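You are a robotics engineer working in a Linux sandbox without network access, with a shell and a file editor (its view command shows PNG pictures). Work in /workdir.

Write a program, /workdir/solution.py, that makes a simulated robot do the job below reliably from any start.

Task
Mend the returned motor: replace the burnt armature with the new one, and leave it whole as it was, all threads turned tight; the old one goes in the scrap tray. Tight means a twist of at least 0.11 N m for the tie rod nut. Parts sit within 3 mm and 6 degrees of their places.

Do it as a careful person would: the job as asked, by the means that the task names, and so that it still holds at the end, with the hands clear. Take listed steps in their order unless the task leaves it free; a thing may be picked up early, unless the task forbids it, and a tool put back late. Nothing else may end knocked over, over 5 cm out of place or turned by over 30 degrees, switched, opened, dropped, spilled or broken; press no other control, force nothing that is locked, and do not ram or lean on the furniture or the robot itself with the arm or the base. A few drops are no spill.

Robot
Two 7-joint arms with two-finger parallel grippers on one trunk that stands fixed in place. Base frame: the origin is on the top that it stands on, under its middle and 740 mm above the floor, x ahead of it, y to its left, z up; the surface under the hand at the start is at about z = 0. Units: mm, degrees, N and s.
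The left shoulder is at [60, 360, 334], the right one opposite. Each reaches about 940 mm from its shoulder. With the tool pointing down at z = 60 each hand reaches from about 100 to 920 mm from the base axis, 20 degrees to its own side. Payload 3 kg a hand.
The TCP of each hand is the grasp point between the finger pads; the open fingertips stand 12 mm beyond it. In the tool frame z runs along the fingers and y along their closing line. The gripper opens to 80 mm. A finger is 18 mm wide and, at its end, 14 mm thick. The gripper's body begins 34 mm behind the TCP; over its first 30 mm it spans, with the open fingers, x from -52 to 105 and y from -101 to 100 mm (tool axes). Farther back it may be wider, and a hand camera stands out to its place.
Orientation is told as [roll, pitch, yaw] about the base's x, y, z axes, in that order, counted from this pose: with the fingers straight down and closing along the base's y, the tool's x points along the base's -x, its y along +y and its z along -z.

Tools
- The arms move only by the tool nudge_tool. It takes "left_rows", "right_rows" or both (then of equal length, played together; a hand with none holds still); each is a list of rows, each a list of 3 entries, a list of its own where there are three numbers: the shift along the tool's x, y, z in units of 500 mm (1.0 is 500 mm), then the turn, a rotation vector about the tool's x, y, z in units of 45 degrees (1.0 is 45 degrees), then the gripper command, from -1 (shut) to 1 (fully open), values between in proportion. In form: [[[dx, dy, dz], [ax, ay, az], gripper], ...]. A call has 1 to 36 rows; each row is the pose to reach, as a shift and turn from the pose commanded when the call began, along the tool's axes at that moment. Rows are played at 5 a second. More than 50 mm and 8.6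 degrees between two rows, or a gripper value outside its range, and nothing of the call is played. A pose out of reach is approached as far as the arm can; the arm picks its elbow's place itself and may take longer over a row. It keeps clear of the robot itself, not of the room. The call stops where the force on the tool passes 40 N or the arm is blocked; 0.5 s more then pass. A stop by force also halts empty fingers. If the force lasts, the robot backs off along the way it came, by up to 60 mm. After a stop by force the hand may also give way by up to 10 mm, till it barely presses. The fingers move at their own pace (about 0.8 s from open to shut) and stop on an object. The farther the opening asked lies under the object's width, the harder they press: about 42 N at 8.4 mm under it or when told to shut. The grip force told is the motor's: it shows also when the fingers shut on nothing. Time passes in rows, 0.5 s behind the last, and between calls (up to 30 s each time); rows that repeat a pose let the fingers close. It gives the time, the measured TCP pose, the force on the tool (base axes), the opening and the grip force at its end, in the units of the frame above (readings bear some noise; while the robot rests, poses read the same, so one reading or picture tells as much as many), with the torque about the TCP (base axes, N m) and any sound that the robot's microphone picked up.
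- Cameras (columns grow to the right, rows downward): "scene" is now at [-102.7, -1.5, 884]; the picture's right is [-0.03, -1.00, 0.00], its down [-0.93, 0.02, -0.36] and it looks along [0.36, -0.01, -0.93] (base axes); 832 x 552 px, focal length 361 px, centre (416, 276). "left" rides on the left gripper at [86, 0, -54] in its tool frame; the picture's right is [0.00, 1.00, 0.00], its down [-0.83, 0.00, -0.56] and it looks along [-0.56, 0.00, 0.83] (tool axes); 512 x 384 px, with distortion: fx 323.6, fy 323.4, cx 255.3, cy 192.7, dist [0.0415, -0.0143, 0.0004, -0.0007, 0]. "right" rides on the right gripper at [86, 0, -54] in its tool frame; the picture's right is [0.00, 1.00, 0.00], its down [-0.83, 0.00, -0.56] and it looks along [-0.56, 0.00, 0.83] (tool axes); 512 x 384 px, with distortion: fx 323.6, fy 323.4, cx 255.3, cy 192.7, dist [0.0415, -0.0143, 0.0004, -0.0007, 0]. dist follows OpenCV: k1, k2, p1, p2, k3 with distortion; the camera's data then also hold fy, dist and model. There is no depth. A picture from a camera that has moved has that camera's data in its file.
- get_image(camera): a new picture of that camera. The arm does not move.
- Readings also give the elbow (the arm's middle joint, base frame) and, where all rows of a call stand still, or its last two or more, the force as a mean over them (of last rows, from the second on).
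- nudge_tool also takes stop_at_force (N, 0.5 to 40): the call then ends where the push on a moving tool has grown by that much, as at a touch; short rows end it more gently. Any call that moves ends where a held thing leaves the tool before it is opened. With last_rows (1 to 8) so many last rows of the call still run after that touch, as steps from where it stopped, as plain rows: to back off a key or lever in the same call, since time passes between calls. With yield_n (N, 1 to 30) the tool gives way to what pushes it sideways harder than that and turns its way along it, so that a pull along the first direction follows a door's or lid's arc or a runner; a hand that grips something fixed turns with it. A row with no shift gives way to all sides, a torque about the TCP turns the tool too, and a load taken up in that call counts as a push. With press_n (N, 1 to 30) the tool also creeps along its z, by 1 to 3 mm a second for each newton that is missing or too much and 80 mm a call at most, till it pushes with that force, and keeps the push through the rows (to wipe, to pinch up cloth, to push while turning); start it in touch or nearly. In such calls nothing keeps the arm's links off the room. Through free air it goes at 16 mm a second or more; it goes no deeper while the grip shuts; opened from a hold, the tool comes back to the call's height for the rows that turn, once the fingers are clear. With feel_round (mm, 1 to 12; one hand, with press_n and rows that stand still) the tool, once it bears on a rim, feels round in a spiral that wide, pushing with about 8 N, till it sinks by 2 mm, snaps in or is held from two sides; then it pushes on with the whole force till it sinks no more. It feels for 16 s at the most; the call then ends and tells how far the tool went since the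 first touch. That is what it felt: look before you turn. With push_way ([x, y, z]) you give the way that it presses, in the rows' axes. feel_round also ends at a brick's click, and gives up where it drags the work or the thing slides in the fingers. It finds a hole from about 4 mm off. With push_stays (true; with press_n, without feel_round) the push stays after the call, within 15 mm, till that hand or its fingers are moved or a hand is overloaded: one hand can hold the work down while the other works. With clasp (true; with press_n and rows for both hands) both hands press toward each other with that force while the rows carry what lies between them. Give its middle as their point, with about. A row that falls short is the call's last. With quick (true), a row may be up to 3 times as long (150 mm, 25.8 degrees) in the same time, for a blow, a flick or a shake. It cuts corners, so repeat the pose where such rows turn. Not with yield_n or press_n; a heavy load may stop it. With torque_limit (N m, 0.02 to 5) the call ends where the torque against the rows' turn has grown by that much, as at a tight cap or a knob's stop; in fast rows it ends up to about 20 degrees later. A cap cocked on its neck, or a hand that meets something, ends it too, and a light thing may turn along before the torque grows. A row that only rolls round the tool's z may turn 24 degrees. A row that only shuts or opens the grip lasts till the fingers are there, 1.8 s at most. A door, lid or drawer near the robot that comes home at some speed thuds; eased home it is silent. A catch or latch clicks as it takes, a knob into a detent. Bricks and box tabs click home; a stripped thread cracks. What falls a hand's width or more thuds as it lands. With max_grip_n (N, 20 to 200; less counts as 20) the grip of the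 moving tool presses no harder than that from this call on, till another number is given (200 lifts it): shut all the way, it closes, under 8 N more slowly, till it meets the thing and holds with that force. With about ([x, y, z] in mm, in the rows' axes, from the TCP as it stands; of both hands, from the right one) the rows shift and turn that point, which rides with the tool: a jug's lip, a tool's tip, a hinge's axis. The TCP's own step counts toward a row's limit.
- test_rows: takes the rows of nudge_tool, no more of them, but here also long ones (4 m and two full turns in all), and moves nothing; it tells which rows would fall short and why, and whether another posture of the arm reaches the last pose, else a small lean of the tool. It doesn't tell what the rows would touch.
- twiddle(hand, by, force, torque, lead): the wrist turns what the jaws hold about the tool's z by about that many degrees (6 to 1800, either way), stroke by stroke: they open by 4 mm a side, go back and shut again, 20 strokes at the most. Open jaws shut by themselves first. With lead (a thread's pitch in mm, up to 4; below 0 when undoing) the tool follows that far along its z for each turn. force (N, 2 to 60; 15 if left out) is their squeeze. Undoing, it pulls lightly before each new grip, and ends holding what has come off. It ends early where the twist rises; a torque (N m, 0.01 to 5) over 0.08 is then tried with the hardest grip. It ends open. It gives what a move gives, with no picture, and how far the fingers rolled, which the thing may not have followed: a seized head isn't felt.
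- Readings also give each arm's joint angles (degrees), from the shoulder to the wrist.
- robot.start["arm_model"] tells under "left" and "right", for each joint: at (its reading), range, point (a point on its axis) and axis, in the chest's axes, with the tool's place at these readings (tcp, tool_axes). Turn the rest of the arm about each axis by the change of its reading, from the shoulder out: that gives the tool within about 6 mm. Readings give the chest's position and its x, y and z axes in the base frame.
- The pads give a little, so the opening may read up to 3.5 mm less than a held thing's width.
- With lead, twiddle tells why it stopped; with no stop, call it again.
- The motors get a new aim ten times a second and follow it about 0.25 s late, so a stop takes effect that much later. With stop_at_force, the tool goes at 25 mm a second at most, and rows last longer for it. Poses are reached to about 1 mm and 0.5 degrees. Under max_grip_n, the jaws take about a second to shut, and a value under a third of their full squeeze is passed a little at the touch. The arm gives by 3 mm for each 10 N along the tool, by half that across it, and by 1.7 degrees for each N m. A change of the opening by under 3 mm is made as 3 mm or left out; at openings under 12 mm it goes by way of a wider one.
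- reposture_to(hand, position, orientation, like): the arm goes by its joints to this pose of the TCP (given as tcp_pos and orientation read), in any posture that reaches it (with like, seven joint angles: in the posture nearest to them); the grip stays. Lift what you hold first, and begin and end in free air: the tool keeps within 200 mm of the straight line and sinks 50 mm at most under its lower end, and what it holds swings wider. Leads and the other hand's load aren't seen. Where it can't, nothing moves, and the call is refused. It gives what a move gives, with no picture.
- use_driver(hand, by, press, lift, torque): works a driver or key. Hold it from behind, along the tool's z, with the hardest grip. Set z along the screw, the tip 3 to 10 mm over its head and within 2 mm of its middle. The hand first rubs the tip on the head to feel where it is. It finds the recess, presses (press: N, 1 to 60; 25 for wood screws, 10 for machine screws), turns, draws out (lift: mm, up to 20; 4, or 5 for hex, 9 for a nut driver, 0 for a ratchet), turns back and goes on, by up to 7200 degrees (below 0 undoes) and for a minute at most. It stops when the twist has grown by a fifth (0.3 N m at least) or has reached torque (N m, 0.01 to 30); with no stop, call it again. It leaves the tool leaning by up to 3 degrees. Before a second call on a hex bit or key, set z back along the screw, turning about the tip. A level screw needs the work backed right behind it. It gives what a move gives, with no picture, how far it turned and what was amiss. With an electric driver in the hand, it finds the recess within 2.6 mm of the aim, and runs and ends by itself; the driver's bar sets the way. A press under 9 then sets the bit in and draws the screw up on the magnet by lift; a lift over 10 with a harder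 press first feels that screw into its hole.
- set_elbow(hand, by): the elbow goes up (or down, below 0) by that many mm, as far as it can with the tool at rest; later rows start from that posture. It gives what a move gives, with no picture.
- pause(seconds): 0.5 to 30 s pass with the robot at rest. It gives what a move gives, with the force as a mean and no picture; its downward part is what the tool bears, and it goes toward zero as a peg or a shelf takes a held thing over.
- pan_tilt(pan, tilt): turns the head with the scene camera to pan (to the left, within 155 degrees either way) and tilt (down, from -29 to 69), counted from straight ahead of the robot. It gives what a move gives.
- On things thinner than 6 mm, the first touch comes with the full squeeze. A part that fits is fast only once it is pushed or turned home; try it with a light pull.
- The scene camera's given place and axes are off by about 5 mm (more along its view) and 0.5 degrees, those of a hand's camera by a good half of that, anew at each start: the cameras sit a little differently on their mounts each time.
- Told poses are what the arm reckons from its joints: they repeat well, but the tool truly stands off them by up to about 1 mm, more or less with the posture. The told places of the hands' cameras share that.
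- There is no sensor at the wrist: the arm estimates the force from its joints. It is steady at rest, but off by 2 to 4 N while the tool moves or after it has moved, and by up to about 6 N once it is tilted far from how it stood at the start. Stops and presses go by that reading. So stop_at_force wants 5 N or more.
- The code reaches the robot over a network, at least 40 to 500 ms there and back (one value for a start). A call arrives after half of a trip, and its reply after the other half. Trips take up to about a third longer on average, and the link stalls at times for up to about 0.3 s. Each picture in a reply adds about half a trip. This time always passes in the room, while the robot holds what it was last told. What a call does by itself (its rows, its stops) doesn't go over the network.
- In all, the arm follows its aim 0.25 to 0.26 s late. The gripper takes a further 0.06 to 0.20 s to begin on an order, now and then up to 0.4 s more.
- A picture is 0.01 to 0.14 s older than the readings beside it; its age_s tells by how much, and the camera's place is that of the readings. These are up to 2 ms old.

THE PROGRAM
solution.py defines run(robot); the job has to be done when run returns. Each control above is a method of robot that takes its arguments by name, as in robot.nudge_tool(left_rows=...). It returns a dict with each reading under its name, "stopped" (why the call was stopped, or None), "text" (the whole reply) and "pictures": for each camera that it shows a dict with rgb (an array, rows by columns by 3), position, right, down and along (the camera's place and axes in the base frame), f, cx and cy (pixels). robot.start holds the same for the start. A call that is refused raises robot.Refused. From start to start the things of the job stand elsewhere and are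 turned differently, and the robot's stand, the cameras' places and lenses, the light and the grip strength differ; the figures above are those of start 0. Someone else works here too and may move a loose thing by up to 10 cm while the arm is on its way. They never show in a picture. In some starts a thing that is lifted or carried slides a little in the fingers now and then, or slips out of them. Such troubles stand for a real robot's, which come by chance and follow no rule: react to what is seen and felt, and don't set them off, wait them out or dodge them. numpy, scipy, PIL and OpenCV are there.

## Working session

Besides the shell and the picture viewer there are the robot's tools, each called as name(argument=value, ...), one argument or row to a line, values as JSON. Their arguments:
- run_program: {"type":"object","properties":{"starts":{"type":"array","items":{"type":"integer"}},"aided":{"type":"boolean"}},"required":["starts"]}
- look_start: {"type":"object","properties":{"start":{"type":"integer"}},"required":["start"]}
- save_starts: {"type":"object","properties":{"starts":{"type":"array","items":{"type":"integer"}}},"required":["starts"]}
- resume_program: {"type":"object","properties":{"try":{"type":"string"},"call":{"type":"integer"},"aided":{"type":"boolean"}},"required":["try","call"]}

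Start 0 reads:
time_s: 0.0
left_tcp_pos: [542.8, 344.7, 349.8]
left_orientation: [0.0, 0.0, 0.0]
left_wrist_force: [0.0, 0.0, 0.0]
left_torque: [0.0, 0.0, 0.0]
left_finger_gap: 80.0
left_finger_force: 0.1
left_joint angles: [1.4, -11.8, 0.4, 129.2, 0.1, 62.6, 1.8]
left_elbow: [75.9, 358.9, 659.9]
right_tcp_pos: [550.6, -99.0, 292.5]
right_orientation: [0.0, 0.1, 0.0]
right_wrist_force: [0.0, 0.3, 0.3]
right_torque: [-0.04, 0.01, -0.01]
right_finger_gap: 80.0
right_finger_force: 0.1
right_joint angles: [23.5, 3.7, 4.6, 120.0, -0.3, 56.4, 28.2]
right_elbow: [150.9, -312.9, 643.8]
chest position: [0.1, -0.0, 334.1]
chest axes: [[1.0, 0.0, 0.0], [0.0, 1.0, 0.0], [0.0, 0.0, 1.0]]
head pan, tilt: [-1.5, 68.6]
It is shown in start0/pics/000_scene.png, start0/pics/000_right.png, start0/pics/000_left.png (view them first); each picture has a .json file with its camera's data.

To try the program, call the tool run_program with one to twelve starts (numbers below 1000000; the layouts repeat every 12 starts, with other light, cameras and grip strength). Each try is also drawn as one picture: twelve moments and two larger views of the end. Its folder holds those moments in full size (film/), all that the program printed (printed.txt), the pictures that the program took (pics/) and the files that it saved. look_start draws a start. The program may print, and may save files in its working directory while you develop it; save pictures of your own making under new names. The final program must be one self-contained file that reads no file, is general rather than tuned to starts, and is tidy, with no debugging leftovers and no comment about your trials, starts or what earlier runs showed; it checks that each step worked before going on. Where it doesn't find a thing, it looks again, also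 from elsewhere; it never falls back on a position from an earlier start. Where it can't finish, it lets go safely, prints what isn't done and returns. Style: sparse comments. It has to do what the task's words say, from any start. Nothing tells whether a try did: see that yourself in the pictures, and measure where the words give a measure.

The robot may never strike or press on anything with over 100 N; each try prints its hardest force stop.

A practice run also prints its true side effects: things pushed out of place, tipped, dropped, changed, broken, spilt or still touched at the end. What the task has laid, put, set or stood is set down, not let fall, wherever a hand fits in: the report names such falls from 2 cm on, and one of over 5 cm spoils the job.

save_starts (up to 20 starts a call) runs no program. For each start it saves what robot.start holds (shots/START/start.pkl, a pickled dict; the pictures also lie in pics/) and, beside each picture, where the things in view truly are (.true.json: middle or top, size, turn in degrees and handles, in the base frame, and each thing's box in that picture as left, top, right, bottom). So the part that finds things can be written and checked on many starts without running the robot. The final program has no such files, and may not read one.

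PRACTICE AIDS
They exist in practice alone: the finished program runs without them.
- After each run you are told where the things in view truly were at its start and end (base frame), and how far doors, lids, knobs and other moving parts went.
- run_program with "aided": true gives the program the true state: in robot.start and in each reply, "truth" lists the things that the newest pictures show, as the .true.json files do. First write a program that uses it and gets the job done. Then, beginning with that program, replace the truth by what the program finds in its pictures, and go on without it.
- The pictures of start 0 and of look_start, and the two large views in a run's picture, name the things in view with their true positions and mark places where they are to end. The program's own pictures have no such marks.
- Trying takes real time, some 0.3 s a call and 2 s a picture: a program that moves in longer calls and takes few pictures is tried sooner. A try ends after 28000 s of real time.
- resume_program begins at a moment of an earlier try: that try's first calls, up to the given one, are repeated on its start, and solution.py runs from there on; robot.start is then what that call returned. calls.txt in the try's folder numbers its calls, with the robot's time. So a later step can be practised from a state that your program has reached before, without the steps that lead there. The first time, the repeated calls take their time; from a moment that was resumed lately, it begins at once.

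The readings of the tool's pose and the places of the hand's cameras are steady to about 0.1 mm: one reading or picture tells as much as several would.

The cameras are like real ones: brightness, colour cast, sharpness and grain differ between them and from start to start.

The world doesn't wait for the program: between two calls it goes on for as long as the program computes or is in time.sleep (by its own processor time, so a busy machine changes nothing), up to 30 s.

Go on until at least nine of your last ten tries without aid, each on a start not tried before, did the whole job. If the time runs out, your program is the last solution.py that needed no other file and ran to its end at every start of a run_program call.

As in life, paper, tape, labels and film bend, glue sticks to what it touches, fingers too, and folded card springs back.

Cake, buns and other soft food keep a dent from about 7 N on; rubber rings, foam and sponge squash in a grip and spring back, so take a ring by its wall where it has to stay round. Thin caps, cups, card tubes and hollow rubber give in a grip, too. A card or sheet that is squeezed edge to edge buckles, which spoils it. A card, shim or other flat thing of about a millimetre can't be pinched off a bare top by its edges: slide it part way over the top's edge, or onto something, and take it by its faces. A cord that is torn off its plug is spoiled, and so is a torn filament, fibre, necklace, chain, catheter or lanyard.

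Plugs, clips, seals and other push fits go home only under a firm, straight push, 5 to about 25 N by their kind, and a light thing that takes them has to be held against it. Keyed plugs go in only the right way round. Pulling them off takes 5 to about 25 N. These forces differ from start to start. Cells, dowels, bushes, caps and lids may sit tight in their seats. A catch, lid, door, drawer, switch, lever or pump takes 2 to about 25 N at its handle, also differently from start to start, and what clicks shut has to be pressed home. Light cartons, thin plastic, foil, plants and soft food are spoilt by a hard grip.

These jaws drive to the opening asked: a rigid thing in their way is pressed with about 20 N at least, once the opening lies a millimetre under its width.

```bash
cd /workdir; ls -laR . | head -50; cat start0/pics/*.json; nproc; free -g; python3 -c "import cv2, numpy, scipy; print(cv2.__version__, numpy.__version__, scipy.__version__)"
```

```text
.:
total 16
drwxr-xr-x  4 agent agent 4096 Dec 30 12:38 .
drwxr-xr-x 22 root  root  4096 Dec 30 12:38 ..
drwxr-xr-x  2 agent agent 4096 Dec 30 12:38 pics
drwxr-xr-x  3 agent agent 4096 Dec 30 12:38 start0

./pics:
total 8
drwxr-xr-x 2 agent agent 4096 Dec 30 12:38 .
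drwxr-xr-x 4 agent agent 4096 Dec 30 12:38 ..

./start0:
total 12
drwxr-xr-x 3 agent agent 4096 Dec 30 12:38 .
drwxr-xr-x 4 agent agent 4096 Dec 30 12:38 ..
drwxr-xr-x 2 agent agent 4096 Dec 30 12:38 pics

./start0/pics:
total 1096
drwxr-xr-x 2 agent agent   4096 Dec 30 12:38 .
drwxr-xr-x 3 agent agent   4096 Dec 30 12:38 ..
-rw-r--r-- 1 agent agent    273 Jan  1  1970 000_left.json
-rw-r--r-- 1 agent agent 184648 Jan  1  1970 000_left.png
-rw-r--r-- 1 agent agent    270 Jan  1  1970 000_right.json
-rw-r--r-- 1 agent agent 192160 Jan  1  1970 000_right.png
-rw-r--r-- 1 agent agent    194 Jan  1  1970 000_scene.json
-rw-r--r-- 1 agent agent 718138 Jan  1  1970 000_scene.png
{"position": [456.9, 344.4, 404.4], "right": [0.0022, 1.0, -0.0009], "down": [0.8259, -0.0013, 0.5639], "along": [0.5639, -0.0019, -0.8259], "f": 323.6, "cx": 255.3, "cy": 192.7, "fy": 323.4, "dist": [0.0415, -0.0143, 0.0004, -0.0007, 0], "model": "radial", "age_s": 0.029}{"position": [464.9, -99.0, 346.2], "right": [0.0011, 1.0, -0.0012], "down": [0.8264, -0.0003, 0.563], "along": [0.563, -0.0016, -0.8265], "f": 323.6, "cx": 255.3, "cy": 192.7, "fy": 323.4, "dist": [0.0415, -0.0143, 0.0004, -0.0007, 0], "model": "radial", "age_s": 0.03}{"position": [-102.7, -1.5, 884.0], "right": [-0.026, -0.9997, 0.0], "down": [-0.931, 0.0242, -0.3642], "along": [0.3641, -0.0095, -0.9313], "f": 360.9, "cx": 416.0, "cy": 276.0, "age_s": 0.045}2
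               total        used        free      shared  buff/cache   available
Mem:               3           0           3           0           0           3
Swap:              0           0           0
4.12.0 2.3.5 1.16.1
```

View /workdir/start0/pics/000_scene.png

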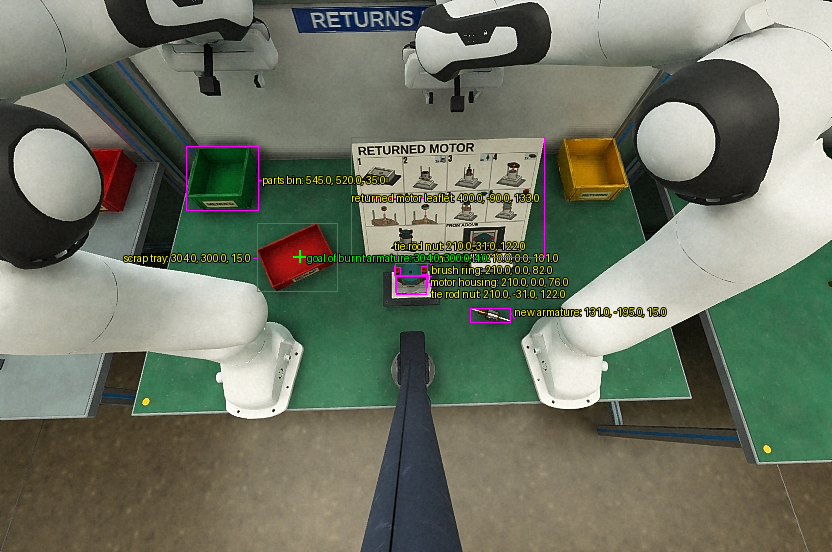

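View /workdir/start0/pics/000_right.png

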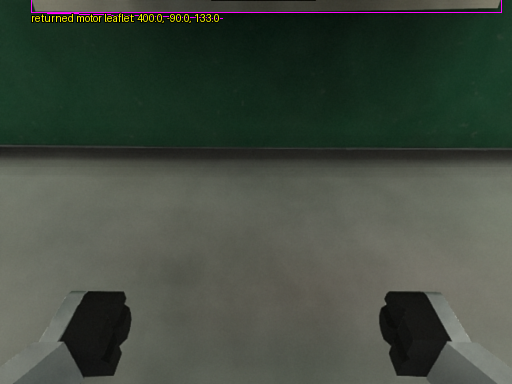

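View /workdir/start0/pics/000_left.png

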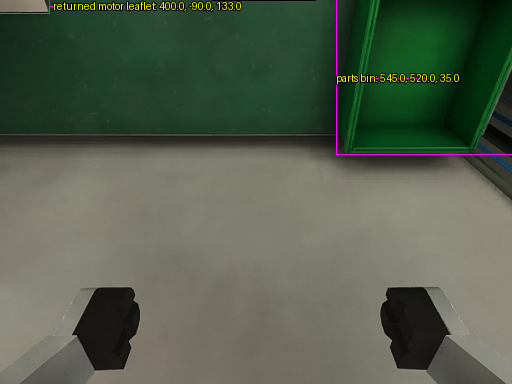

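save_starts(
  starts=[0,1,2,3,4,5,6,7,8,9,10,11],
)

```text
shots/0: start.pkl, pics/000_scene.true.json, pics/000_right.true.json, pics/000_left.true.json
shots/1: start.pkl, pics/000_scene.true.json, pics/000_right.true.json, pics/000_left.true.json
shots/2: start.pkl, pics/000_scene.true.json, pics/000_right.true.json, pics/000_left.true.json
shots/3: start.pkl, pics/000_scene.true.json, pics/000_right.true.json, pics/000_left.true.json
shots/4: start.pkl, pics/000_scene.true.json, pics/000_right.true.json, pics/000_left.true.json
shots/5: start.pkl, pics/000_scene.true.json, pics/000_right.true.json, pics/000_left.true.json
shots/6: start.pkl, pics/000_scene.true.json, pics/000_right.true.json, pics/000_left.true.json
shots/7: start.pkl, pics/000_scene.true.json, pics/000_right.true.json, pics/000_left.true.json
shots/8: start.pkl, pics/000_scene.true.json, pics/000_right.true.json, pics/000_left.true.json
shots/9: start.pkl, pics/000_scene.true.json, pics/000_right.true.json, pics/000_left.true.json
shots/10: start.pkl, pics/000_scene.true.json, pics/000_right.true.json, pics/000_left.true.json
shots/11: start.pkl, pics/000_scene.true.json, pics/000_right.true.json, pics/000_left.true.json
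```

look_start(
  start=1,
)

```text
time_s: 0.0
left_tcp_pos: [484.4, -35.1, 316.8]
left_orientation: [-0.1, 0.0, 0.1]
left_wrist_force: [0.0, -0.1, 0.0]
left_torque: [0.01, 0.0, 0.0]
left_finger_gap: 79.9
left_finger_force: 0.1
left_joint angles: [38.3, 6.2, 4.7, 113.1, -0.5, 60.7, 43.4]
left_elbow: [146.9, 282.7, 639.3]
right_tcp_pos: [412.8, -379.1, 293.5]
right_orientation: [-0.1, 0.1, 0.0]
right_wrist_force: [-0.1, -0.3, 0.0]
right_torque: [0.03, -0.02, 0.02]
right_finger_gap: 79.9
right_finger_force: 0.1
right_joint angles: [-4.8, -32.4, 1.7, 156.1, 1.0, 56.4, -3.9]
right_elbow: [-39.0, -349.1, 645.0]
chest position: [0.0, 0.0, 334.1]
chest axes: [[1.0, 0.0, 0.0], [0.0, 1.0, 0.0], [0.0, 0.0, 1.0]]
head pan, tilt: [-14.2, 58.3]
pictures: runs/002_start1/pics/000_scene.png, runs/002_start1/pics/000_right.png, runs/002_start1/pics/000_left.png
```

```bash
cd /workdir; ls shots/0 shots/0/pics; cat shots/0/pics/000_scene.true.json; echo; python3 -c "
import pickle
d=pickle.load(open('shots/0/start.pkl','rb'))
for k,v in d.items():
    if k=='pictures':
        for c,p in v.items(): print(c,{a:(b.shape if hasattr(b,'shape') else b) for a,b in p.items()})
    else: print(k,repr(v))
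"
```

```text
shots/0:
pics
start.pkl

shots/0/pics:
000_left.json
000_left.png
000_left.true.json
000_right.json
000_right.png
000_right.true.json
000_scene.json
000_scene.png
000_scene.true.json
{"time_s": 0.0, "things": [{"name": "motor housing", "centre": [210.0, 0.0, 76.0], "size": [76.0, 48.0, 92.0], "yaw": -90.0, "tilt": 0, "foot_top_z": [30.0, 122.0], "box": [396, 276, 426, 294]}, {"name": "new armature", "centre": [131.0, -195.0, 15.0], "size": [30.0, 30.0, 100.0], "yaw": -110.0, "tilt": 90, "foot_top_z": [0.0, 30.0], "box": [470, 308, 510, 322]}, {"name": "brush ring", "centre": [210.0, 0.0, 82.0], "size": [74.0, 44.0, 12.0], "yaw": -90.0, "tilt": 0, "foot_top_z": [76.0, 88.0], "box": [395, 275, 427, 287]}, {"name": "end shield", "centre": [210.0, 0.0, 101.0], "size": [74.0, 45.0, 27.0], "yaw": -90.0, "tilt": 0, "foot_top_z": [88.0, 115.0], "box": [395, 263, 427, 285]}, {"name": "tie rod nut", "centre": [210.0, 31.0, 122.0], "size": [15.0, 14.0, 14.0], "yaw": -90.0, "tilt": 0, "foot_top_z": [115.0, 129.0], "box": [394, 267, 400, 275]}, {"name": "tie rod nut", "centre": [210.0, -31.0, 122.0], "size": [15.0, 14.0, 14.0], "yaw": -90.0, "tilt": 0, "foot_top_z": [115.0, 129.0], "box": [421, 266, 427, 274]}, {"name": "scrap tray", "top": [304.0, 300.0, 4.0], "size": [158.0, 108.0], "yaw": -63.0}, {"name": "returned motor leaflet", "centre": [400.0, -90.0, 133.0], "size": [420.0, 193.0, 265.0], "yaw": -89.0, "tilt": 0, "foot_top_z": [0.0, 265.0], "box": [351, 137, 544, 257]}, {"name": "parts bin", "centre": [545.0, 520.0, 35.0], "size": [140.0, 160.0, 70.0], "yaw": -90.0, "tilt": 0, "foot_top_z": [0.0, 70.0], "box": [186, 146, 258, 210]}, {"name": "scrap tray", "centre": [304.0, 300.0, 15.0], "size": [170.0, 120.0, 30.0], "yaw": -63.0, "tilt": 0, "foot_top_z": [0.0,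 30.0], "box": [257, 223, 337, 291]}]}
stopped None
text 'time_s: 0.0\nleft_tcp_pos: [542.8, 344.7, 349.8]\nleft_orientation: [0.0, 0.0, 0.0]\nleft_wrist_force: [0.0, 0.0, 0.0]\nleft_torque: [0.0, 0.0, 0.0]\nleft_finger_gap: 80.0\nleft_finger_force: 0.1\nleft_joint angles: [1.4, -11.8, 0.4, 129.2, 0.1, 62.6, 1.8]\nleft_elbow: [75.9, 358.9, 659.9]\nright_tcp_pos: [550.6, -99.0, 292.5]\nright_orientation: [0.0, 0.1, 0.0]\nright_wrist_force: [0.0, 0.3, 0.3]\nright_torque: [-0.04, 0.01, -0.01]\nright_finger_gap: 80.0\nright_finger_force: 0.1\nright_joint angles: [23.5, 3.7, 4.6, 120.0, -0.3, 56.4, 28.2]\nright_elbow: [150.9, -312.9, 643.8]\nchest position: [0.1, -0.0, 334.1]\nchest axes: [[1.0, 0.0, 0.0], [0.0, 1.0, 0.0], [0.0, 0.0, 1.0]]\nhead pan, tilt: [-1.5, 68.6]'
time_s 0.0
left_tcp_pos [542.8, 344.7, 349.8]
left_orientation [0.0, 0.0, 0.0]
left_wrist_force [0.0, 0.0, 0.0]
left_torque [0.0, 0.0, 0.0]
left_finger_gap 80.0
left_finger_force 0.1
left_joint angles [1.4, -11.8, 0.4, 129.2, 0.1, 62.6, 1.8]
left_elbow [75.9, 358.9, 659.9]
right_tcp_pos [550.6, -99.0, 292.5]
right_orientation [0.0, 0.1, 0.0]
right_wrist_force [0.0, 0.3, 0.3]
right_torque [-0.04, 0.01, -0.01]
right_finger_gap 80.0
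right_finger_force 0.1
right_joint angles [23.5, 3.7, 4.6, 120.0, -0.3, 56.4, 28.2]
right_elbow [150.9, -312.9, 643.8]
chest position [0.1, -0.0, 334.1]
chest axes [[1.0, 0.0, 0.0], [0.0, 1.0, 0.0], [0.0, 0.0, 1.0]]
head pan, tilt [-1.5, 68.6]
scene {'position': (3,), 'right': (3,), 'down': (3,), 'along': (3,), 'f': 360.9, 'cx': 416.0, 'cy': 276.0, 'age_s': 0.045, 'rgb': (552, 832, 3)}
right {'position': (3,), 'right': (3,), 'down': (3,), 'along': (3,), 'f': 323.6, 'cx': 255.3, 'cy': 192.7, 'fy': 323.4, 'dist': (5,), 'model': 'radial', 'age_s': 0.03, 'rgb': (384, 512, 3)}
left {'position': (3,), 'right': (3,), 'down': (3,), 'along': (3,), 'f': 323.6, 'cx': 255.3, 'cy': 192.7, 'fy': 323.4, 'dist': (5,), 'model': 'radial', 'age_s': 0.029, 'rgb': (384, 512, 3)}
arm_model {'left': {'at': [1.45, -11.8, 0.38, 129.19, 0.09, 62.62, 1.77], 'range': [[-164.0, 164.0], [-99.0, 99.0], [-164.0, 164.0], [6.0, 174.0], [-164.0, 164.0], [-33.0, 179.0], [-209.0, 119.0]], 'point': [[60.0, 360.0, 0.0], [60.0, 360.0, 0.0], [-4.6, 361.6, 309.4], [76.1, 359.0, 326.2], [454.8, 347.2, 222.9], [454.8, 347.2, 222.9], [542.8, 344.5, 115.8]], 'axis': [[0.0, 0.0, -1.0], [0.0252, 0.9997, 0.0], [0.2045, -0.0052, -0.9789], [0.0317, 0.9995, 0.0013], [-0.8875, 0.0275, 0.46], [0.031, 0.9995, 0.0], [0.0001, 0.0, 1.0]], 'slides': [False, False, False, False, False, False, False], 'tcp': [542.8, 344.5, 15.8], 'tool_axes': [[-1.0, 0.0, 0.0001], [0.0, 1.0, 0.0], [-0.0001, 0.0, -1.0]]}, 'right': {'at': [23.51, 3.69, 4.57, 120.02, -0.35, 56.36, 28.22], 'range': [[-164.0, 164.0], [-99.0, 99.0], [-164.0, 164.0], [6.0, 174.0], [-164.0, 164.0], [-33.0, 179.0], [-209.0, 119.0]], 'point': [[60.0, -360.0, 0.0], [60.0, -360.0, 0.0], [78.7, -351.9, 315.4], [151.3, -313.1, 310.1], [473.2, -140.6, 165.6], [473.2, -140.6, 165.6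], [550.6, -99.0, 58.6]], 'axis': [[0.0, 0.0, 1.0], [-0.3989, 0.917, 0.0], [0.0591, 0.0257, 0.9979], [-0.4706, 0.8824, 0.0051], [0.7327, 0.394, -0.5549], [-0.4735, 0.8808, 0.0001], [-0.0009, -0.0004, -1.0]], 'slides': [False, False, False, False, False, False, False], 'tcp': [550.5, -99.0, -41.4], 'tool_axes': [[-1.0, -0.0008, 0.0009], [-0.0008, 1.0, -0.0004], [-0.0009, -0.0004, -1.0]]}}
```

View /workdir/runs/002_start1/pics/000_scene.png

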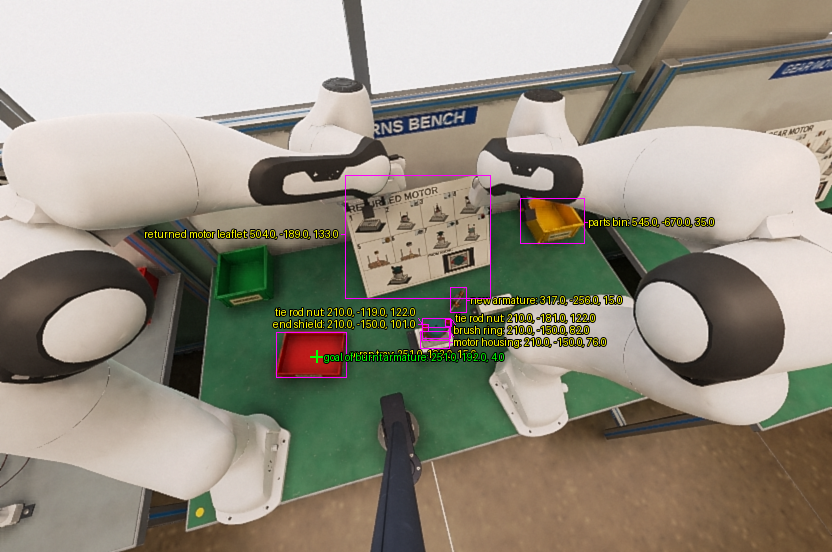

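```bash
cd /workdir; python3 -c "
import pickle,json
for s in range(12):
    d=pickle.load(open(f'shots/{s}/start.pkl','rb'))
    print('== ',s,d['left_tcp_pos'],d['right_tcp_pos'],d['head pan, tilt'],d['pictures']['scene']['position'],d['pictures']['scene']['f'],d['pictures']['right']['f'],d['chest position'], d['arm_model']['left']['point'][0])
    t=json.load(open(f'shots/{s}/pics/000_scene.true.json'))
    for th in t['things']:
        print('   ',th['name'],th.get('centre',th.get('top')),th['size'],th['yaw'],th.get('tilt'))
"
python3 -c "
from PIL import Image
ims=[Image.open(f'/workdir/shots/{s}/pics/000_scene.png') for s in range(12)]
for k in range(3):
    W=Image.new('RGB',(832*2,552*2))
    for i in range(4): W.paste(ims[k*4+i],((i%2)*832,(i//2)*552))
    W.save(f'/workdir/pics/sheet{k}.png')
"
```

```text
==  0 [542.8, 344.7, 349.8] [550.6, -99.0, 292.5] [-1.5, 68.6] [-102.7   -1.5  884. ] 360.9 323.6 [0.1, -0.0, 334.1] [60.0, 360.0, 0.0]
    motor housing [210.0, 0.0, 76.0] [76.0, 48.0, 92.0] -90.0 0
    new armature [131.0, -195.0, 15.0] [30.0, 30.0, 100.0] -110.0 90
    brush ring [210.0, 0.0, 82.0] [74.0, 44.0, 12.0] -90.0 0
    end shield [210.0, 0.0, 101.0] [74.0, 45.0, 27.0] -90.0 0
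    tie rod nut [210.0, 31.0, 122.0] [15.0, 14.0, 14.0] -90.0 0
    tie rod nut [210.0, -31.0, 122.0] [15.0, 14.0, 14.0] -90.0 0
    scrap tray [304.0, 300.0, 4.0] [158.0, 108.0] -63.0 None
    returned motor leaflet [400.0, -90.0, 133.0] [420.0, 193.0, 265.0] -89.0 0
    parts bin [545.0, 520.0, 35.0] [140.0, 160.0, 70.0] -90.0 0
    scrap tray [304.0, 300.0, 15.0] [170.0, 120.0, 30.0] -63.0 0
==  1 [484.4, -35.1, 316.8] [412.8, -379.1, 293.5] [-14.2, 58.3] [-91.6 -17.3 895.6] 315.5 323.6 [0.0, 0.0, 334.1] [60.0, 360.0, 0.0]
    motor housing [210.0, -150.0, 76.0] [76.0, 48.0, 92.0] -90.0 0
    new armature [317.0, -256.0, 15.0] [30.0, 30.0, 100.0] 134.0 90
    brush ring [210.0, -150.0, 82.0] [74.0, 44.0, 12.0] -90.0 0
    end shield [210.0, -150.0, 101.0] [74.0, 45.0, 27.0] -90.0 0
    tie rod nut [210.0, -119.0, 122.0] [15.0, 14.0, 14.0] -90.0 0
    tie rod nut [210.0, -181.0, 122.0] [15.0, 14.0, 14.0] -90.0 0
    scrap tray [251.0, 192.0, 4.0] [158.0, 108.0] -104.0 None
    returned motor leaflet [504.0, -189.0, 133.0] [420.0, 193.0, 265.0] -86.0 0
    parts bin [545.0, -670.0, 35.0] [140.0, 160.0, 70.0] -90.0 0
    scrap tray [251.0, 192.0, 15.0] [170.0, 120.0, 30.0] -104.0 0
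==  2 [485.2, 2.8, 296.8] [324.8, -401.1, 389.0] [6.4, 69.1] [-103.7    6.3  883.5] 377.8 323.6 [0.0, -0.1, 333.9] [60.0, 360.0, 0.0]
    motor housing [210.0, -150.0, 76.0] [76.0, 48.0, 92.0] -90.0 0
    new armature [332.0, -263.0, 15.0] [30.0, 30.0, 100.0] 130.0 90
    brush ring [210.0, -150.0, 82.0] [74.0, 44.0, 12.0] -90.0 0
    end shield [210.0, -150.0, 101.0] [74.0, 45.0, 27.0] -90.0 0
    tie rod nut [210.0, -119.0, 122.0] [15.0, 14.0, 14.0] -90.0 0
    tie rod nut [210.0, -181.0, 122.0] [15.0, 14.0, 14.0] -90.0 0
    scrap tray [204.0, 197.0, 4.0] [158.0, 108.0] -124.0 None
    returned motor leaflet [501.0, -91.0, 133.0] [420.0, 193.0, 265.0] -91.0 0
    scrap tray [204.0, 197.0, 15.0] [170.0, 120.0, 30.0] -124.0 0
==  3 [557.3, -81.1, 357.4] [359.1, -468.4, 379.1] [-4.4, 67.5] [-101.3   -4.5  885.2] 398.2 323.6 [0.2, -0.2, 334.0] [60.0, 360.0, 0.0]
    motor housing [210.0, -150.0, 76.0] [76.0, 48.0, 92.0] -90.0 0
    new armature [324.0, -341.0, 15.0] [30.0, 30.0, 100.0] -110.0 90
    brush ring [210.0, -150.0, 82.0] [74.0, 44.0, 12.0] -90.0 0
    end shield [210.0, -150.0, 101.0] [74.0, 45.0, 27.0] -90.0 0
    tie rod nut [210.0, -119.0, 122.0] [15.0, 14.0, 14.0] -90.0 0
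    tie rod nut [210.0, -181.0, 122.0] [15.0, 14.0, 14.0] -90.0 0
    scrap tray [216.0, 120.0, 4.0] [158.0, 108.0] -80.0 None
    returned motor leaflet [493.0, -195.0, 133.0] [420.0, 193.0, 265.0] -88.0 0
    parts bin [545.0, -670.0, 35.0] [140.0, 160.0, 70.0] -90.0 0
==  4 [485.0, -17.7, 382.1] [487.3, -488.4, 337.4] [11.5, 71.2] [-107.3   10.8  881.5] 366.8 323.6 [-0.1, -0.1, 333.9] [60.0, 360.0, 0.0]
    motor housing [210.0, -150.0, 76.0] [76.0, 48.0, 92.0] -90.0 0
    new armature [95.0, -142.0, 15.0] [30.0, 30.0, 100.0] -74.0 90
    brush ring [210.0, -150.0, 82.0] [74.0, 44.0, 12.0] -90.0 0
    end shield [210.0, -150.0, 101.0] [74.0, 45.0, 27.0] -90.0 0
    tie rod nut [210.0, -119.0, 122.0] [15.0, 14.0, 14.0] -90.0 0
    tie rod nut [210.0, -181.0, 122.0] [15.0, 14.0, 14.0] -90.0 0
    scrap tray [246.0, 179.0, 4.0] [158.0, 108.0] -76.0 None
    returned motor leaflet [461.0, -218.0, 133.0] [420.0, 193.0, 265.0] -74.0 0
    parts bin [545.0, -670.0, 35.0] [140.0, 160.0, 70.0] -90.0 0
==  5 [480.2, -67.3, 378.5] [376.9, -458.8, 377.3] [-7.7, 67.9] [-102.2   -7.8  884.7] 354.2 323.6 [0.3, -0.0, 334.1] [60.0, 360.0, 0.0]
    motor housing [210.0, -150.0, 76.0] [76.0, 48.0, 92.0] -90.0 0
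    new armature [340.0, -311.0, 15.0] [30.0, 30.0, 100.0] 48.0 90
    brush ring [210.0, -150.0, 82.0] [74.0, 44.0, 12.0] -90.0 0
    end shield [210.0, -150.0, 101.0] [74.0, 45.0, 27.0] -90.0 0
    tie rod nut [210.0, -119.0, 122.0] [15.0, 14.0, 14.0] -90.0 0
    tie rod nut [210.0, -181.0, 122.0] [15.0, 14.0, 14.0] -90.0 0
    scrap tray [158.0, 88.0, 4.0] [158.0, 108.0] -89.0 None
    returned motor leaflet [510.0, -77.0, 133.0] [420.0, 193.0, 265.0] -93.0 0
    parts bin [545.0, -670.0, 35.0] [140.0, 160.0, 70.0] -90.0 0
==  6 [484.9, 6.7, 382.1] [371.2, -409.0, 355.0] [-7.8, 61.9] [-94.5  -9.  891.3] 366.4 323.6 [0.0, 0.1, 334.1] [60.0, 360.0, 0.0]
    motor housing [210.0, -150.0, 76.0] [76.0, 48.0, 92.0] -90.0 0
    new armature [275.0, -271.0, 15.0] [30.0, 30.0, 100.0] 137.0 90
    brush ring [210.0, -150.0, 82.0] [74.0, 44.0, 12.0] -90.0 0
    end shield [210.0, -150.0, 101.0] [74.0, 45.0, 27.0] -90.0 0
    tie rod nut [210.0, -119.0, 122.0] [15.0, 14.0, 14.0] -90.0 0
    tie rod nut [210.0, -181.0, 122.0] [15.0, 14.0, 14.0] -90.0 0
    scrap tray [181.0, 173.0, 4.0] [158.0, 108.0] -105.0 None
    returned motor leaflet [491.0, -31.0, 133.0] [420.0, 193.0, 265.0] -86.0 0
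==  7 [446.1, 493.4, 389.8] [485.2, -10.6, 338.6] [24.8, 63.1] [-101.3   27.   889.9] 397.4 323.6 [0.0, -0.1, 334.0] [60.0, 360.0, 0.0]
    motor housing [210.0, 50.0, 76.0] [76.0, 48.0, 92.0] -90.0 0
    new armature [236.0, -38.0, 15.0] [30.0, 30.0, 100.0] -162.0 90
    brush ring [210.0, 50.0, 82.0] [74.0, 44.0, 12.0] -90.0 0
    end shield [210.0, 50.0, 101.0] [74.0, 45.0, 27.0] -90.0 0
    tie rod nut [210.0, 81.0, 122.0] [15.0, 14.0, 14.0] -90.0 0
    tie rod nut [210.0, 19.0, 122.0] [15.0, 14.0, 14.0] -90.0 0
    scrap tray [321.0, 361.0, 4.0] [158.0, 108.0] -87.0 None
    returned motor leaflet [457.0, -4.0, 133.0] [420.0, 193.0, 265.0] -78.0 0
    parts bin [545.0, 570.0, 35.0] [140.0, 160.0, 70.0] -90.0 0
    scrap tray [321.0, 361.0, 15.0] [170.0, 120.0, 30.0] -87.0 0
==  8 [485.5, -7.9, 338.3] [466.5, -479.5, 391.6] [-1.5, 65.3] [-98.3  -1.6 887.4] 429.0 323.6 [-0.0, -0.0, 333.8] [60.0, 360.0, 0.0]
    motor housing [210.0, -150.0, 76.0] [76.0, 48.0, 92.0] -90.0 0
    new armature [276.0, -41.0, 15.0] [30.0, 30.0, 100.0] -62.0 90
    brush ring [210.0, -150.0, 82.0] [74.0, 44.0, 12.0] -90.0 0
    end shield [210.0, -150.0, 101.0] [74.0, 45.0, 27.0] -90.0 0
    tie rod nut [210.0, -119.0, 122.0] [15.0, 14.0, 14.0] -90.0 0
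    tie rod nut [210.0, -181.0, 122.0] [15.0, 14.0, 14.0] -90.0 0
    scrap tray [254.0, 181.0, 4.0] [158.0, 108.0] -68.0 None
    returned motor leaflet [471.0, -270.0, 133.0] [420.0, 193.0, 265.0] -78.0 0
    parts bin [545.0, -670.0, 35.0] [140.0, 160.0, 70.0] -90.0 0
    scrap tray [254.0, 181.0, 15.0] [170.0, 120.0, 30.0] -68.0 0
==  9 [483.1, -41.4, 385.0] [446.6, -502.2, 325.6] [-2.4, 67.3] [-100.8   -2.5  885.3] 417.4 323.6 [0.0, -0.1, 333.9] [60.0, 360.0, 0.0]
    motor housing [210.0, -150.0, 76.0] [76.0, 48.0, 92.0] -90.0 0
    new armature [244.0, -267.0, 15.0] [30.0, 30.0, 100.0] -96.0 90
    brush ring [210.0, -150.0, 82.0] [74.0, 44.0, 12.0] -90.0 0
    end shield [210.0, -150.0, 101.0] [74.0, 45.0, 27.0] -90.0 0
    tie rod nut [210.0, -119.0, 122.0] [15.0, 14.0, 14.0] -90.0 0
    tie rod nut [210.0, -181.0, 122.0] [15.0, 14.0, 14.0] -90.0 0
    scrap tray [177.0, 139.0, 4.0] [158.0, 108.0] -106.0 None
    returned motor leaflet [472.0, -79.0, 133.0] [420.0, 193.0, 265.0] -81.0 0
    parts bin [545.0, -670.0, 35.0] [140.0, 160.0, 70.0] -90.0 0
==  10 [484.4, -24.4, 344.1] [299.6, -426.3, 331.3] [-15.0, 70.9] [-107.6  -14.1  881.8] 343.9 323.6 [-0.0, 0.1, 333.9] [60.0, 360.0, 0.0]
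    motor housing [210.0, -150.0, 76.0] [76.0, 48.0, 92.0] -90.0 0
    new armature [99.0, -171.0, 15.0] [30.0, 30.0, 100.0] 165.0 90
    brush ring [210.0, -150.0, 82.0] [74.0, 44.0, 12.0] -90.0 0
    end shield [210.0, -150.0, 101.0] [74.0, 45.0, 27.0] -90.0 0
    tie rod nut [210.0, -119.0, 122.0] [15.0, 14.0, 14.0] -90.0 0
    tie rod nut [210.0, -181.0, 122.0] [15.0, 14.0, 14.0] -90.0 0
    scrap tray [203.0, 109.0, 4.0] [158.0, 108.0] -98.0 None
    returned motor leaflet [447.0, -253.0, 133.0] [420.0, 193.0, 265.0] -96.0 0
==  11 [545.1, 126.3, 293.1] [587.5, -273.6, 370.5] [12.7, 71.2] [-107.5   11.8  881.5] 335.3 323.6 [-0.0, 0.0, 334.0] [60.0, 360.0, 0.0]
    motor housing [210.0, -50.0, 76.0] [76.0, 48.0, 92.0] -90.0 0
    new armature [299.0, -141.0, 15.0] [30.0, 30.0, 100.0] 100.0 90
    brush ring [210.0, -50.0, 82.0] [74.0, 44.0, 12.0] -90.0 0
    end shield [210.0, -50.0, 101.0] [74.0, 45.0, 27.0] -90.0 0
    tie rod nut [210.0, -19.0, 122.0] [15.0, 14.0, 14.0] -90.0 0
    tie rod nut [210.0, -81.0, 122.0] [15.0, 14.0, 14.0] -90.0 0
    scrap tray [135.0, 157.0, 4.0] [158.0, 108.0] -77.0 None
    returned motor leaflet [522.0, 32.0, 133.0] [420.0, 193.0, 265.0] -89.0 0
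    parts bin [545.0, 470.0, 35.0] [140.0, 160.0, 70.0] -90.0 0
```

View /workdir/pics/sheet0.png

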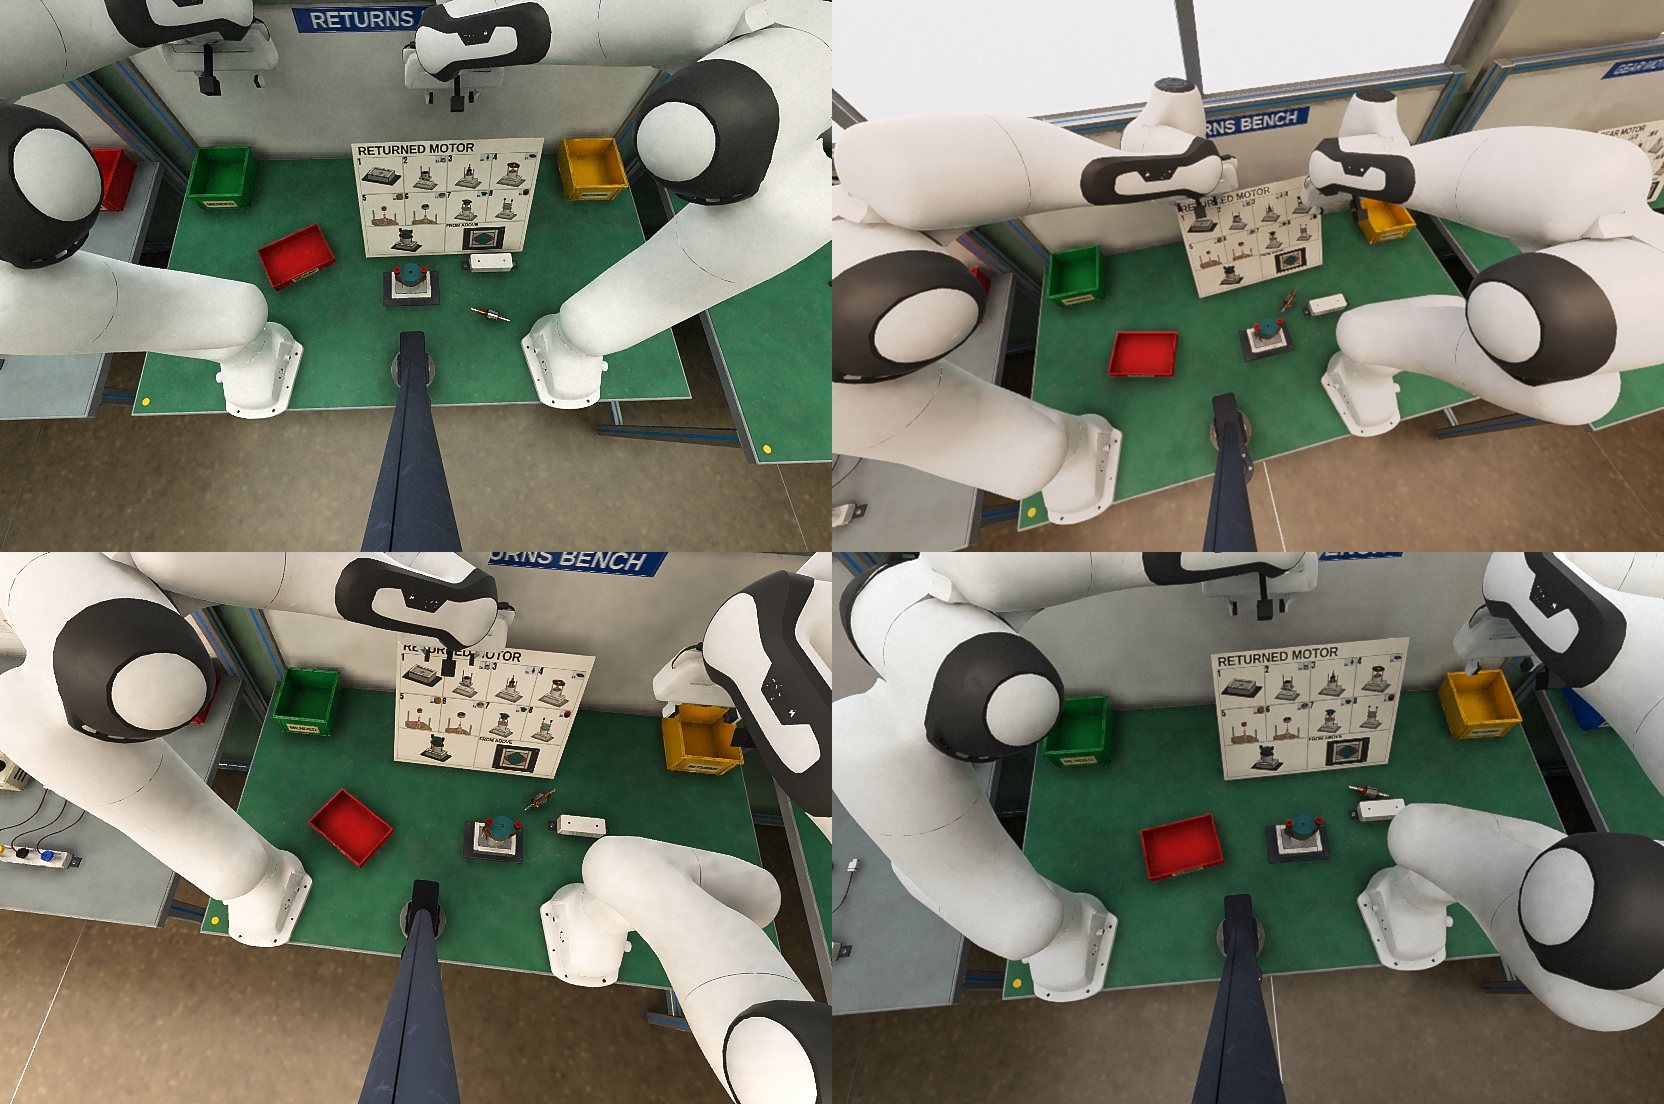

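```bash
mkdir -p /workdir/dev; cd /workdir; cat > dev/base.py <<'EOF'
import numpy as np, cv2
from scipy.spatial.transform import Rotation as Rot

DOWN = np.diag([-1.0, 1.0, -1.0])


def rot(axis, deg):
    return Rot.from_euler(axis, deg, degrees=True).as_matrix()


def frame(roll=0.0, pitch=0.0, yaw=0.0):
    return rot('xyz', [roll, pitch, yaw]) @ DOWN


def angles(R):
    return Rot.from_matrix(R @ DOWN).as_euler('xyz', degrees=True)


class Arm:
    def __init__(self, rig, side):
        self.rig, self.side = rig, side
        self.grip = 1.0

    def read(self, key):
        return self.rig.last[self.side + '_' + key]

    p = property(lambda s: np.array(s.read('tcp_pos'), float))
    R = property(lambda s: frame(*s.read('orientation')))
    force = property(lambda s: np.array(s.read('wrist_force'), float))
    gap = property(lambda s: s.read('finger_gap'))
    joints = property(lambda s: np.array(s.read('joint angles'), float))

    def rows(self, way, step=40.0, turn=7.5):
        p0, R0 = self.p, self.R
        p, R, out = p0, R0, []
        for q, S in way:
            q = np.array(q, float)
            w = Rot.from_matrix(R.T @ S).as_rotvec()
            n = max(1, int(np.ceil(max(np.linalg.norm(q - p) / step, np.degrees(np.linalg.norm(w)) / turn))))
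            for k in range(1, n + 1):
                pk = p + (q - p) * k / n
                Rk = R @ Rot.from_rotvec(w * k / n).as_matrix()
                out.append((pk, Rk))
            p, R = q, S
        return out

    def play(self, poses, **kw):
        for i in range(0, len(poses), 36):
            p0, R0 = self.p, self.R
            rows = [[(R0.T @ (q - p0) / 500).tolist(),
                     (Rot.from_matrix(R0.T @ S).as_rotvec(degrees=True) / 45).tolist(), self.grip]
                    for q, S in poses[i:i + 36]]
            r = self.rig.call('nudge_tool', **{self.side + '_rows': rows}, **kw)
            if r['stopped']:
                break
        return r

    def go(self, p=None, R=None, step=40.0, turn=7.5, **kw):
        return self.play(self.rows([(self.p if p is None else p, self.R if R is None else R)], step, turn), **kw)

    def jaws(self, mm, n=1, **kw):
        self.grip = float(np.clip(mm / 40.0 - 1, -1, 1))
        return self.rig.call('nudge_tool', **{self.side + '_rows': [[[0, 0, 0], [0, 0, 0], self.grip]] * n}, **kw)

    def shot(self):
        return self.rig.call('get_image', camera=self.side)['pictures'][self.side]


class Rig:
    def __init__(self, robot):
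        self.robot, self.last = robot, dict(robot.start)
        self.left, self.right = Arm(self, 'left'), Arm(self, 'right')
        self.n = 0

    def call(self, name, **kw):
        r = getattr(self.robot, name)(**kw)
        self.n += 1
        self.last.update({k: v for k, v in r.items() if k not in ('pictures',)})
        if r.get('stopped'):
            print('STOP', self.n, name, r['stopped'])
        return r

    def show(self, arm, tag=''):
        print(tag, self.n, 't', self.last['time_s'], 'p', arm.p, 'o', arm.read('orientation'), 'F', arm.force, 'T', arm.read('torque'), 'gap', arm.gap, arm.read('finger_force'), 'j', arm.joints)


CAM_P = np.array([86.0, 0, -54.0])
CAM_A = np.array([-0.563, 0, 0.8265])


def view_pose(target, dist, R):
    return np.array(target, float) - R @ (CAM_A * dist + CAM_P)
EOF
cat > /tmp/main.py <<'EOF'

def run(robot):
    g = Rig(robot)
    a = g.right
    R = frame(0, -20, 0)
    r = a.go([300, -90, 380], frame())
    print(r['text'], r.keys(), list(r['pictures']))
    n = np.array([0.81, 0, -0.59]); up = np.array([0.59, 0, 0.81])
    c = np.array([400, -90, 133.])
    a.go(view_pose(c, 330, R), R); g.show(a); a.shot()
    for u, v in [(140, 60), (45, 60), (-45, 60), (-140, 60), (-140, -20), (-45, -20), (45, -20), (140, -20)]:
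        a.go(view_pose(c + up * v + [0, u, 0], 175, R), R); g.show(a); a.shot()
EOF
cat dev/base.py /tmp/main.py > solution.py
```

```text
(no output)
```

run_program(
  starts=[0],
  aided=true,
)

```text
start 0: the program ran to its end; ended at 20 s after 19 calls; force stops 0; side effects: none; picture: runs/003_start0/film.png
truly, at the start (base frame, mm): motor housing middle [210.0, 0.0, 76.0], turned -90.0 degrees; new armature middle [131.0, -195.0, 15.0], turned -110.0 degrees; brush ring middle [210.0, 0.0, 82.0], turned -90.0 degrees; end shield middle [210.0, 0.0, 101.0], turned -90.0 degrees; tie rod nut middle [210.0, 31.0, 122.0], turned -90.0 degrees; tie rod nut middle [210.0, -31.0, 122.0], turned -90.0 degrees; scrap tray top [304.0, 300.0, 4.0], turned -63.0 degrees; returned motor leaflet middle [400.0, -90.0, 133.0], turned -89.0 degrees; parts bin middle [545.0, 520.0, 35.0], turned -90.0 degrees; scrap tray middle [304.0, 300.0, 15.0], turned -63.0 degrees
truly, at the end (base frame, mm): end shield middle [210.0, 0.0, 101.0], turned -90.0 degrees; tie rod nut middle [210.0, 31.0, 122.0], turned -90.0 degrees; scrap tray top [304.0, 300.0, 4.0], turned -63.0 degrees; returned motor leaflet middle [400.0, -90.0, 133.0], turned -89.0 degrees; scrap tray middle [304.0, 300.0, 15.0], turned -63.0 degrees; parts bin middle [545.0, 520.0, 35.0], turned -90.0 degrees
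e: [0.0, -0.02, 0.04]
left_finger_gap: 80.0
left_finger_force: 0.1
left_joint angles: [1.5, -11.8, 0.4, 129.2, 0.1, 62.6, 1.8]
left_elbow: [75.9, 358.9, 659.9]
right_tcp_pos: [299.7, -90.8, 379.7]
right_orientation: [0.0, -0.1, 0.0]
right_wrist_force: [0.1, -1.7, 1.8]
right_torque: [0.1, 0.02, 0.12]
right_finger_gap: 80.0
right_finger_force: 0.0
right_joint angles: [32.3, -36.6, 13.6, 145.2, 8.5, 70.8, 40.5]
right_elbow: [-56.0, -410.0, 635.1]
right joints allow a turn about the tool's z of: [120.0, -310.0]
chest position: [0.0, -0.0, 334.1]
chest axes: [[1.0, -0.0001, 0.0], [0.0001, 1.0, 0.0], [0.0, 0.0, 1.0]]
head pan, tilt: [-1.5, 68.6] dict_keys(['stopped', 'text', 'time_s', 'left_tcp_pos', 'left_orientation', 'left_wrist_force', 'left_torque', 'left_finger_gap', 'left_finger_force', 'left_joint angles', 'left_elbow', 'right_tcp_pos', 'right_orientation', 'right_wrist_force', 'right_torque', 'right_finger_gap', 'right_finger_force', 'right_joint angles', 'right_elbow', "right joints allow a turn about the tool's z of", 'chest position', 'chest axes', 'head pan, tilt', 'truth', 'pictures']) []
 2 t 3.5 p [231.5 -90.  304.4] o [-0.1, -20.3, 0.0] F [1.6 0.1 2.5] T [0.08, 0.31, -0.13] gap 80.0 0.1 j [ 38.5 -52.2  29.2 167.    6.7  50.8  55.7]
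 4 t 5.7 p [392.5  50.6 261.9] o [-0.1, -19.6, -0.1] F [-2.1 -2.4  2.1] T [0.25, -0.19, -0.08] gap 80.0 0.1 j [  8.3  -3.3  45.3 136.  -22.8  36.8  71.1]
 6 t 7.2 p [392.2 -45.2 262.8] o [0.4, -19.8, -0.1] F [0.1 1.3 2.1] T [-0.08, 0.16, -0.16] gap 80.0 0.2 j [ 12.2 -18.2  34.7 151.3  -7.6  30.   52.9]
 8 t 8.7 p [ 393.6 -135.   262.4] o [-0.1, -20.3, 0.2] F [0.2 0.  1.7] T [-0.07, 0.07, -0.11] gap 80.0 0.0 j [ 15.3 -28.4  23.4 162.4  -2.9  27.8  39.9]
 10 t 10.3 p [ 391.8 -229.5  261.9] o [0.2, -19.8, -0.1] F [-0.2 -1.3  0.9] T [-0.05, 0.17, 0.0] gap 80.0 0.2 j [ 14.5 -38.1  10.7 171.1  -2.5  28.3  26.1]
 12 t 13.9 p [ 346.9 -230.1  198.4] o [-0.2, -20.3, -0.2] F [-1.  -0.3  1.6] T [-0.14, 0.01, -0.05] gap 80.0 0.1 j [-25.6 -94.8  83.  173.8  90.1  76.4 -19.7]
 14 t 15.5 p [ 344.2 -135.3  197.4] o [-0.3, -19.9, 0.3] F [ 1.4 -2.9  2.3] T [0.06, 0.08, 0.04] gap 80.0 0.1 j [-22.  -81.5  82.9 163.7  82.8  64.1  -6.6]
 16 t 17.6 p [345.  -45.1 198.2] o [0.1, -19.9, -0.1] F [-0.5 -1.7  2.5] T [0.09, -0.01, -0.06] gap 80.0 0.0 j [-24.  -68.1  85.6 152.3  73.6  52.8   6. ]
 18 t 19.6 p [345.5  50.7 197.5] o [0.0, -19.9, 0.0] F [-1.1 -1.6  3.1] T [-0.03, -0.07, 0.19] gap 80.0 0.0 j [-31.  -52.1  93.2 139.5  56.3  41.5  22.9]
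```

```bash
cd /workdir; ls runs/003_start0 runs/003_start0/pics; cat runs/003_start0/calls.txt | head -30
```

```text
runs/003_start0:
calls.txt
film
film.png
pics
printed.txt
solution.py

runs/003_start0/pics:
000_left.json
000_left.png
000_right.json
000_right.png
000_scene.json
000_scene.png
003_right.json
003_right.png
006_right.json
006_right.png
008_right.json
008_right.png
010_right.json
010_right.png
012_right.json
012_right.png
015_right.json
015_right.png
017_right.json
017_right.png
019_right.json
019_right.png
022_right.json
022_right.png
1 2.2 s nudge_tool
2 3.5 s nudge_tool
3 3.7 s get_image
4 5.7 s nudge_tool
5 5.8 s get_image
6 7.2 s nudge_tool
7 7.4 s get_image
8 8.7 s nudge_tool
9 8.9 s get_image
10 10.3 s nudge_tool
11 10.4 s get_image
12 13.9 s nudge_tool
13 14.1 s get_image
14 15.5 s nudge_tool
15 15.7 s get_image
16 17.6 s nudge_tool
17 17.8 s get_image
18 19.6 s nudge_tool
19 19.8 s get_image
```

```bash
cd /workdir; cat > dev/sheet.py <<'EOF'
import sys,glob
from PIL import Image, ImageDraw
# usage: sheet.py out cols scale rot180(0/1) files...
out,cols,sc,r=sys.argv[1],int(sys.argv[2]),float(sys.argv[3]),int(sys.argv[4])
fs=sys.argv[5:]
ims=[]
for f in fs:
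    im=Image.open(f).convert('RGB')
    if r: im=im.rotate(180)
    im=im.resize((int(im.width*sc),int(im.height*sc)),Image.LANCZOS)
    ImageDraw.Draw(im).text((3,3),f.split('/')[-1],fill=(255,255,0))
    ims.append(im)
w=max(i.width for i in ims);h=max(i.height for i in ims)
W=Image.new('RGB',(w*cols,h*((len(ims)+cols-1)//cols)))
for i,im in enumerate(ims): W.paste(im,((i%cols)*w,(i//cols)*h))
W.save(out)
EOF
P=runs/003_start0/pics; python3 dev/sheet.py pics/a.png 1 2.2 1 $P/003_right.png;  python3 dev/sheet.py pics/b.png 2 1.6 1 $P/006_right.png $P/010_right.png $P/019_right.png $P/015_right.png
```

```text
(no output)
```

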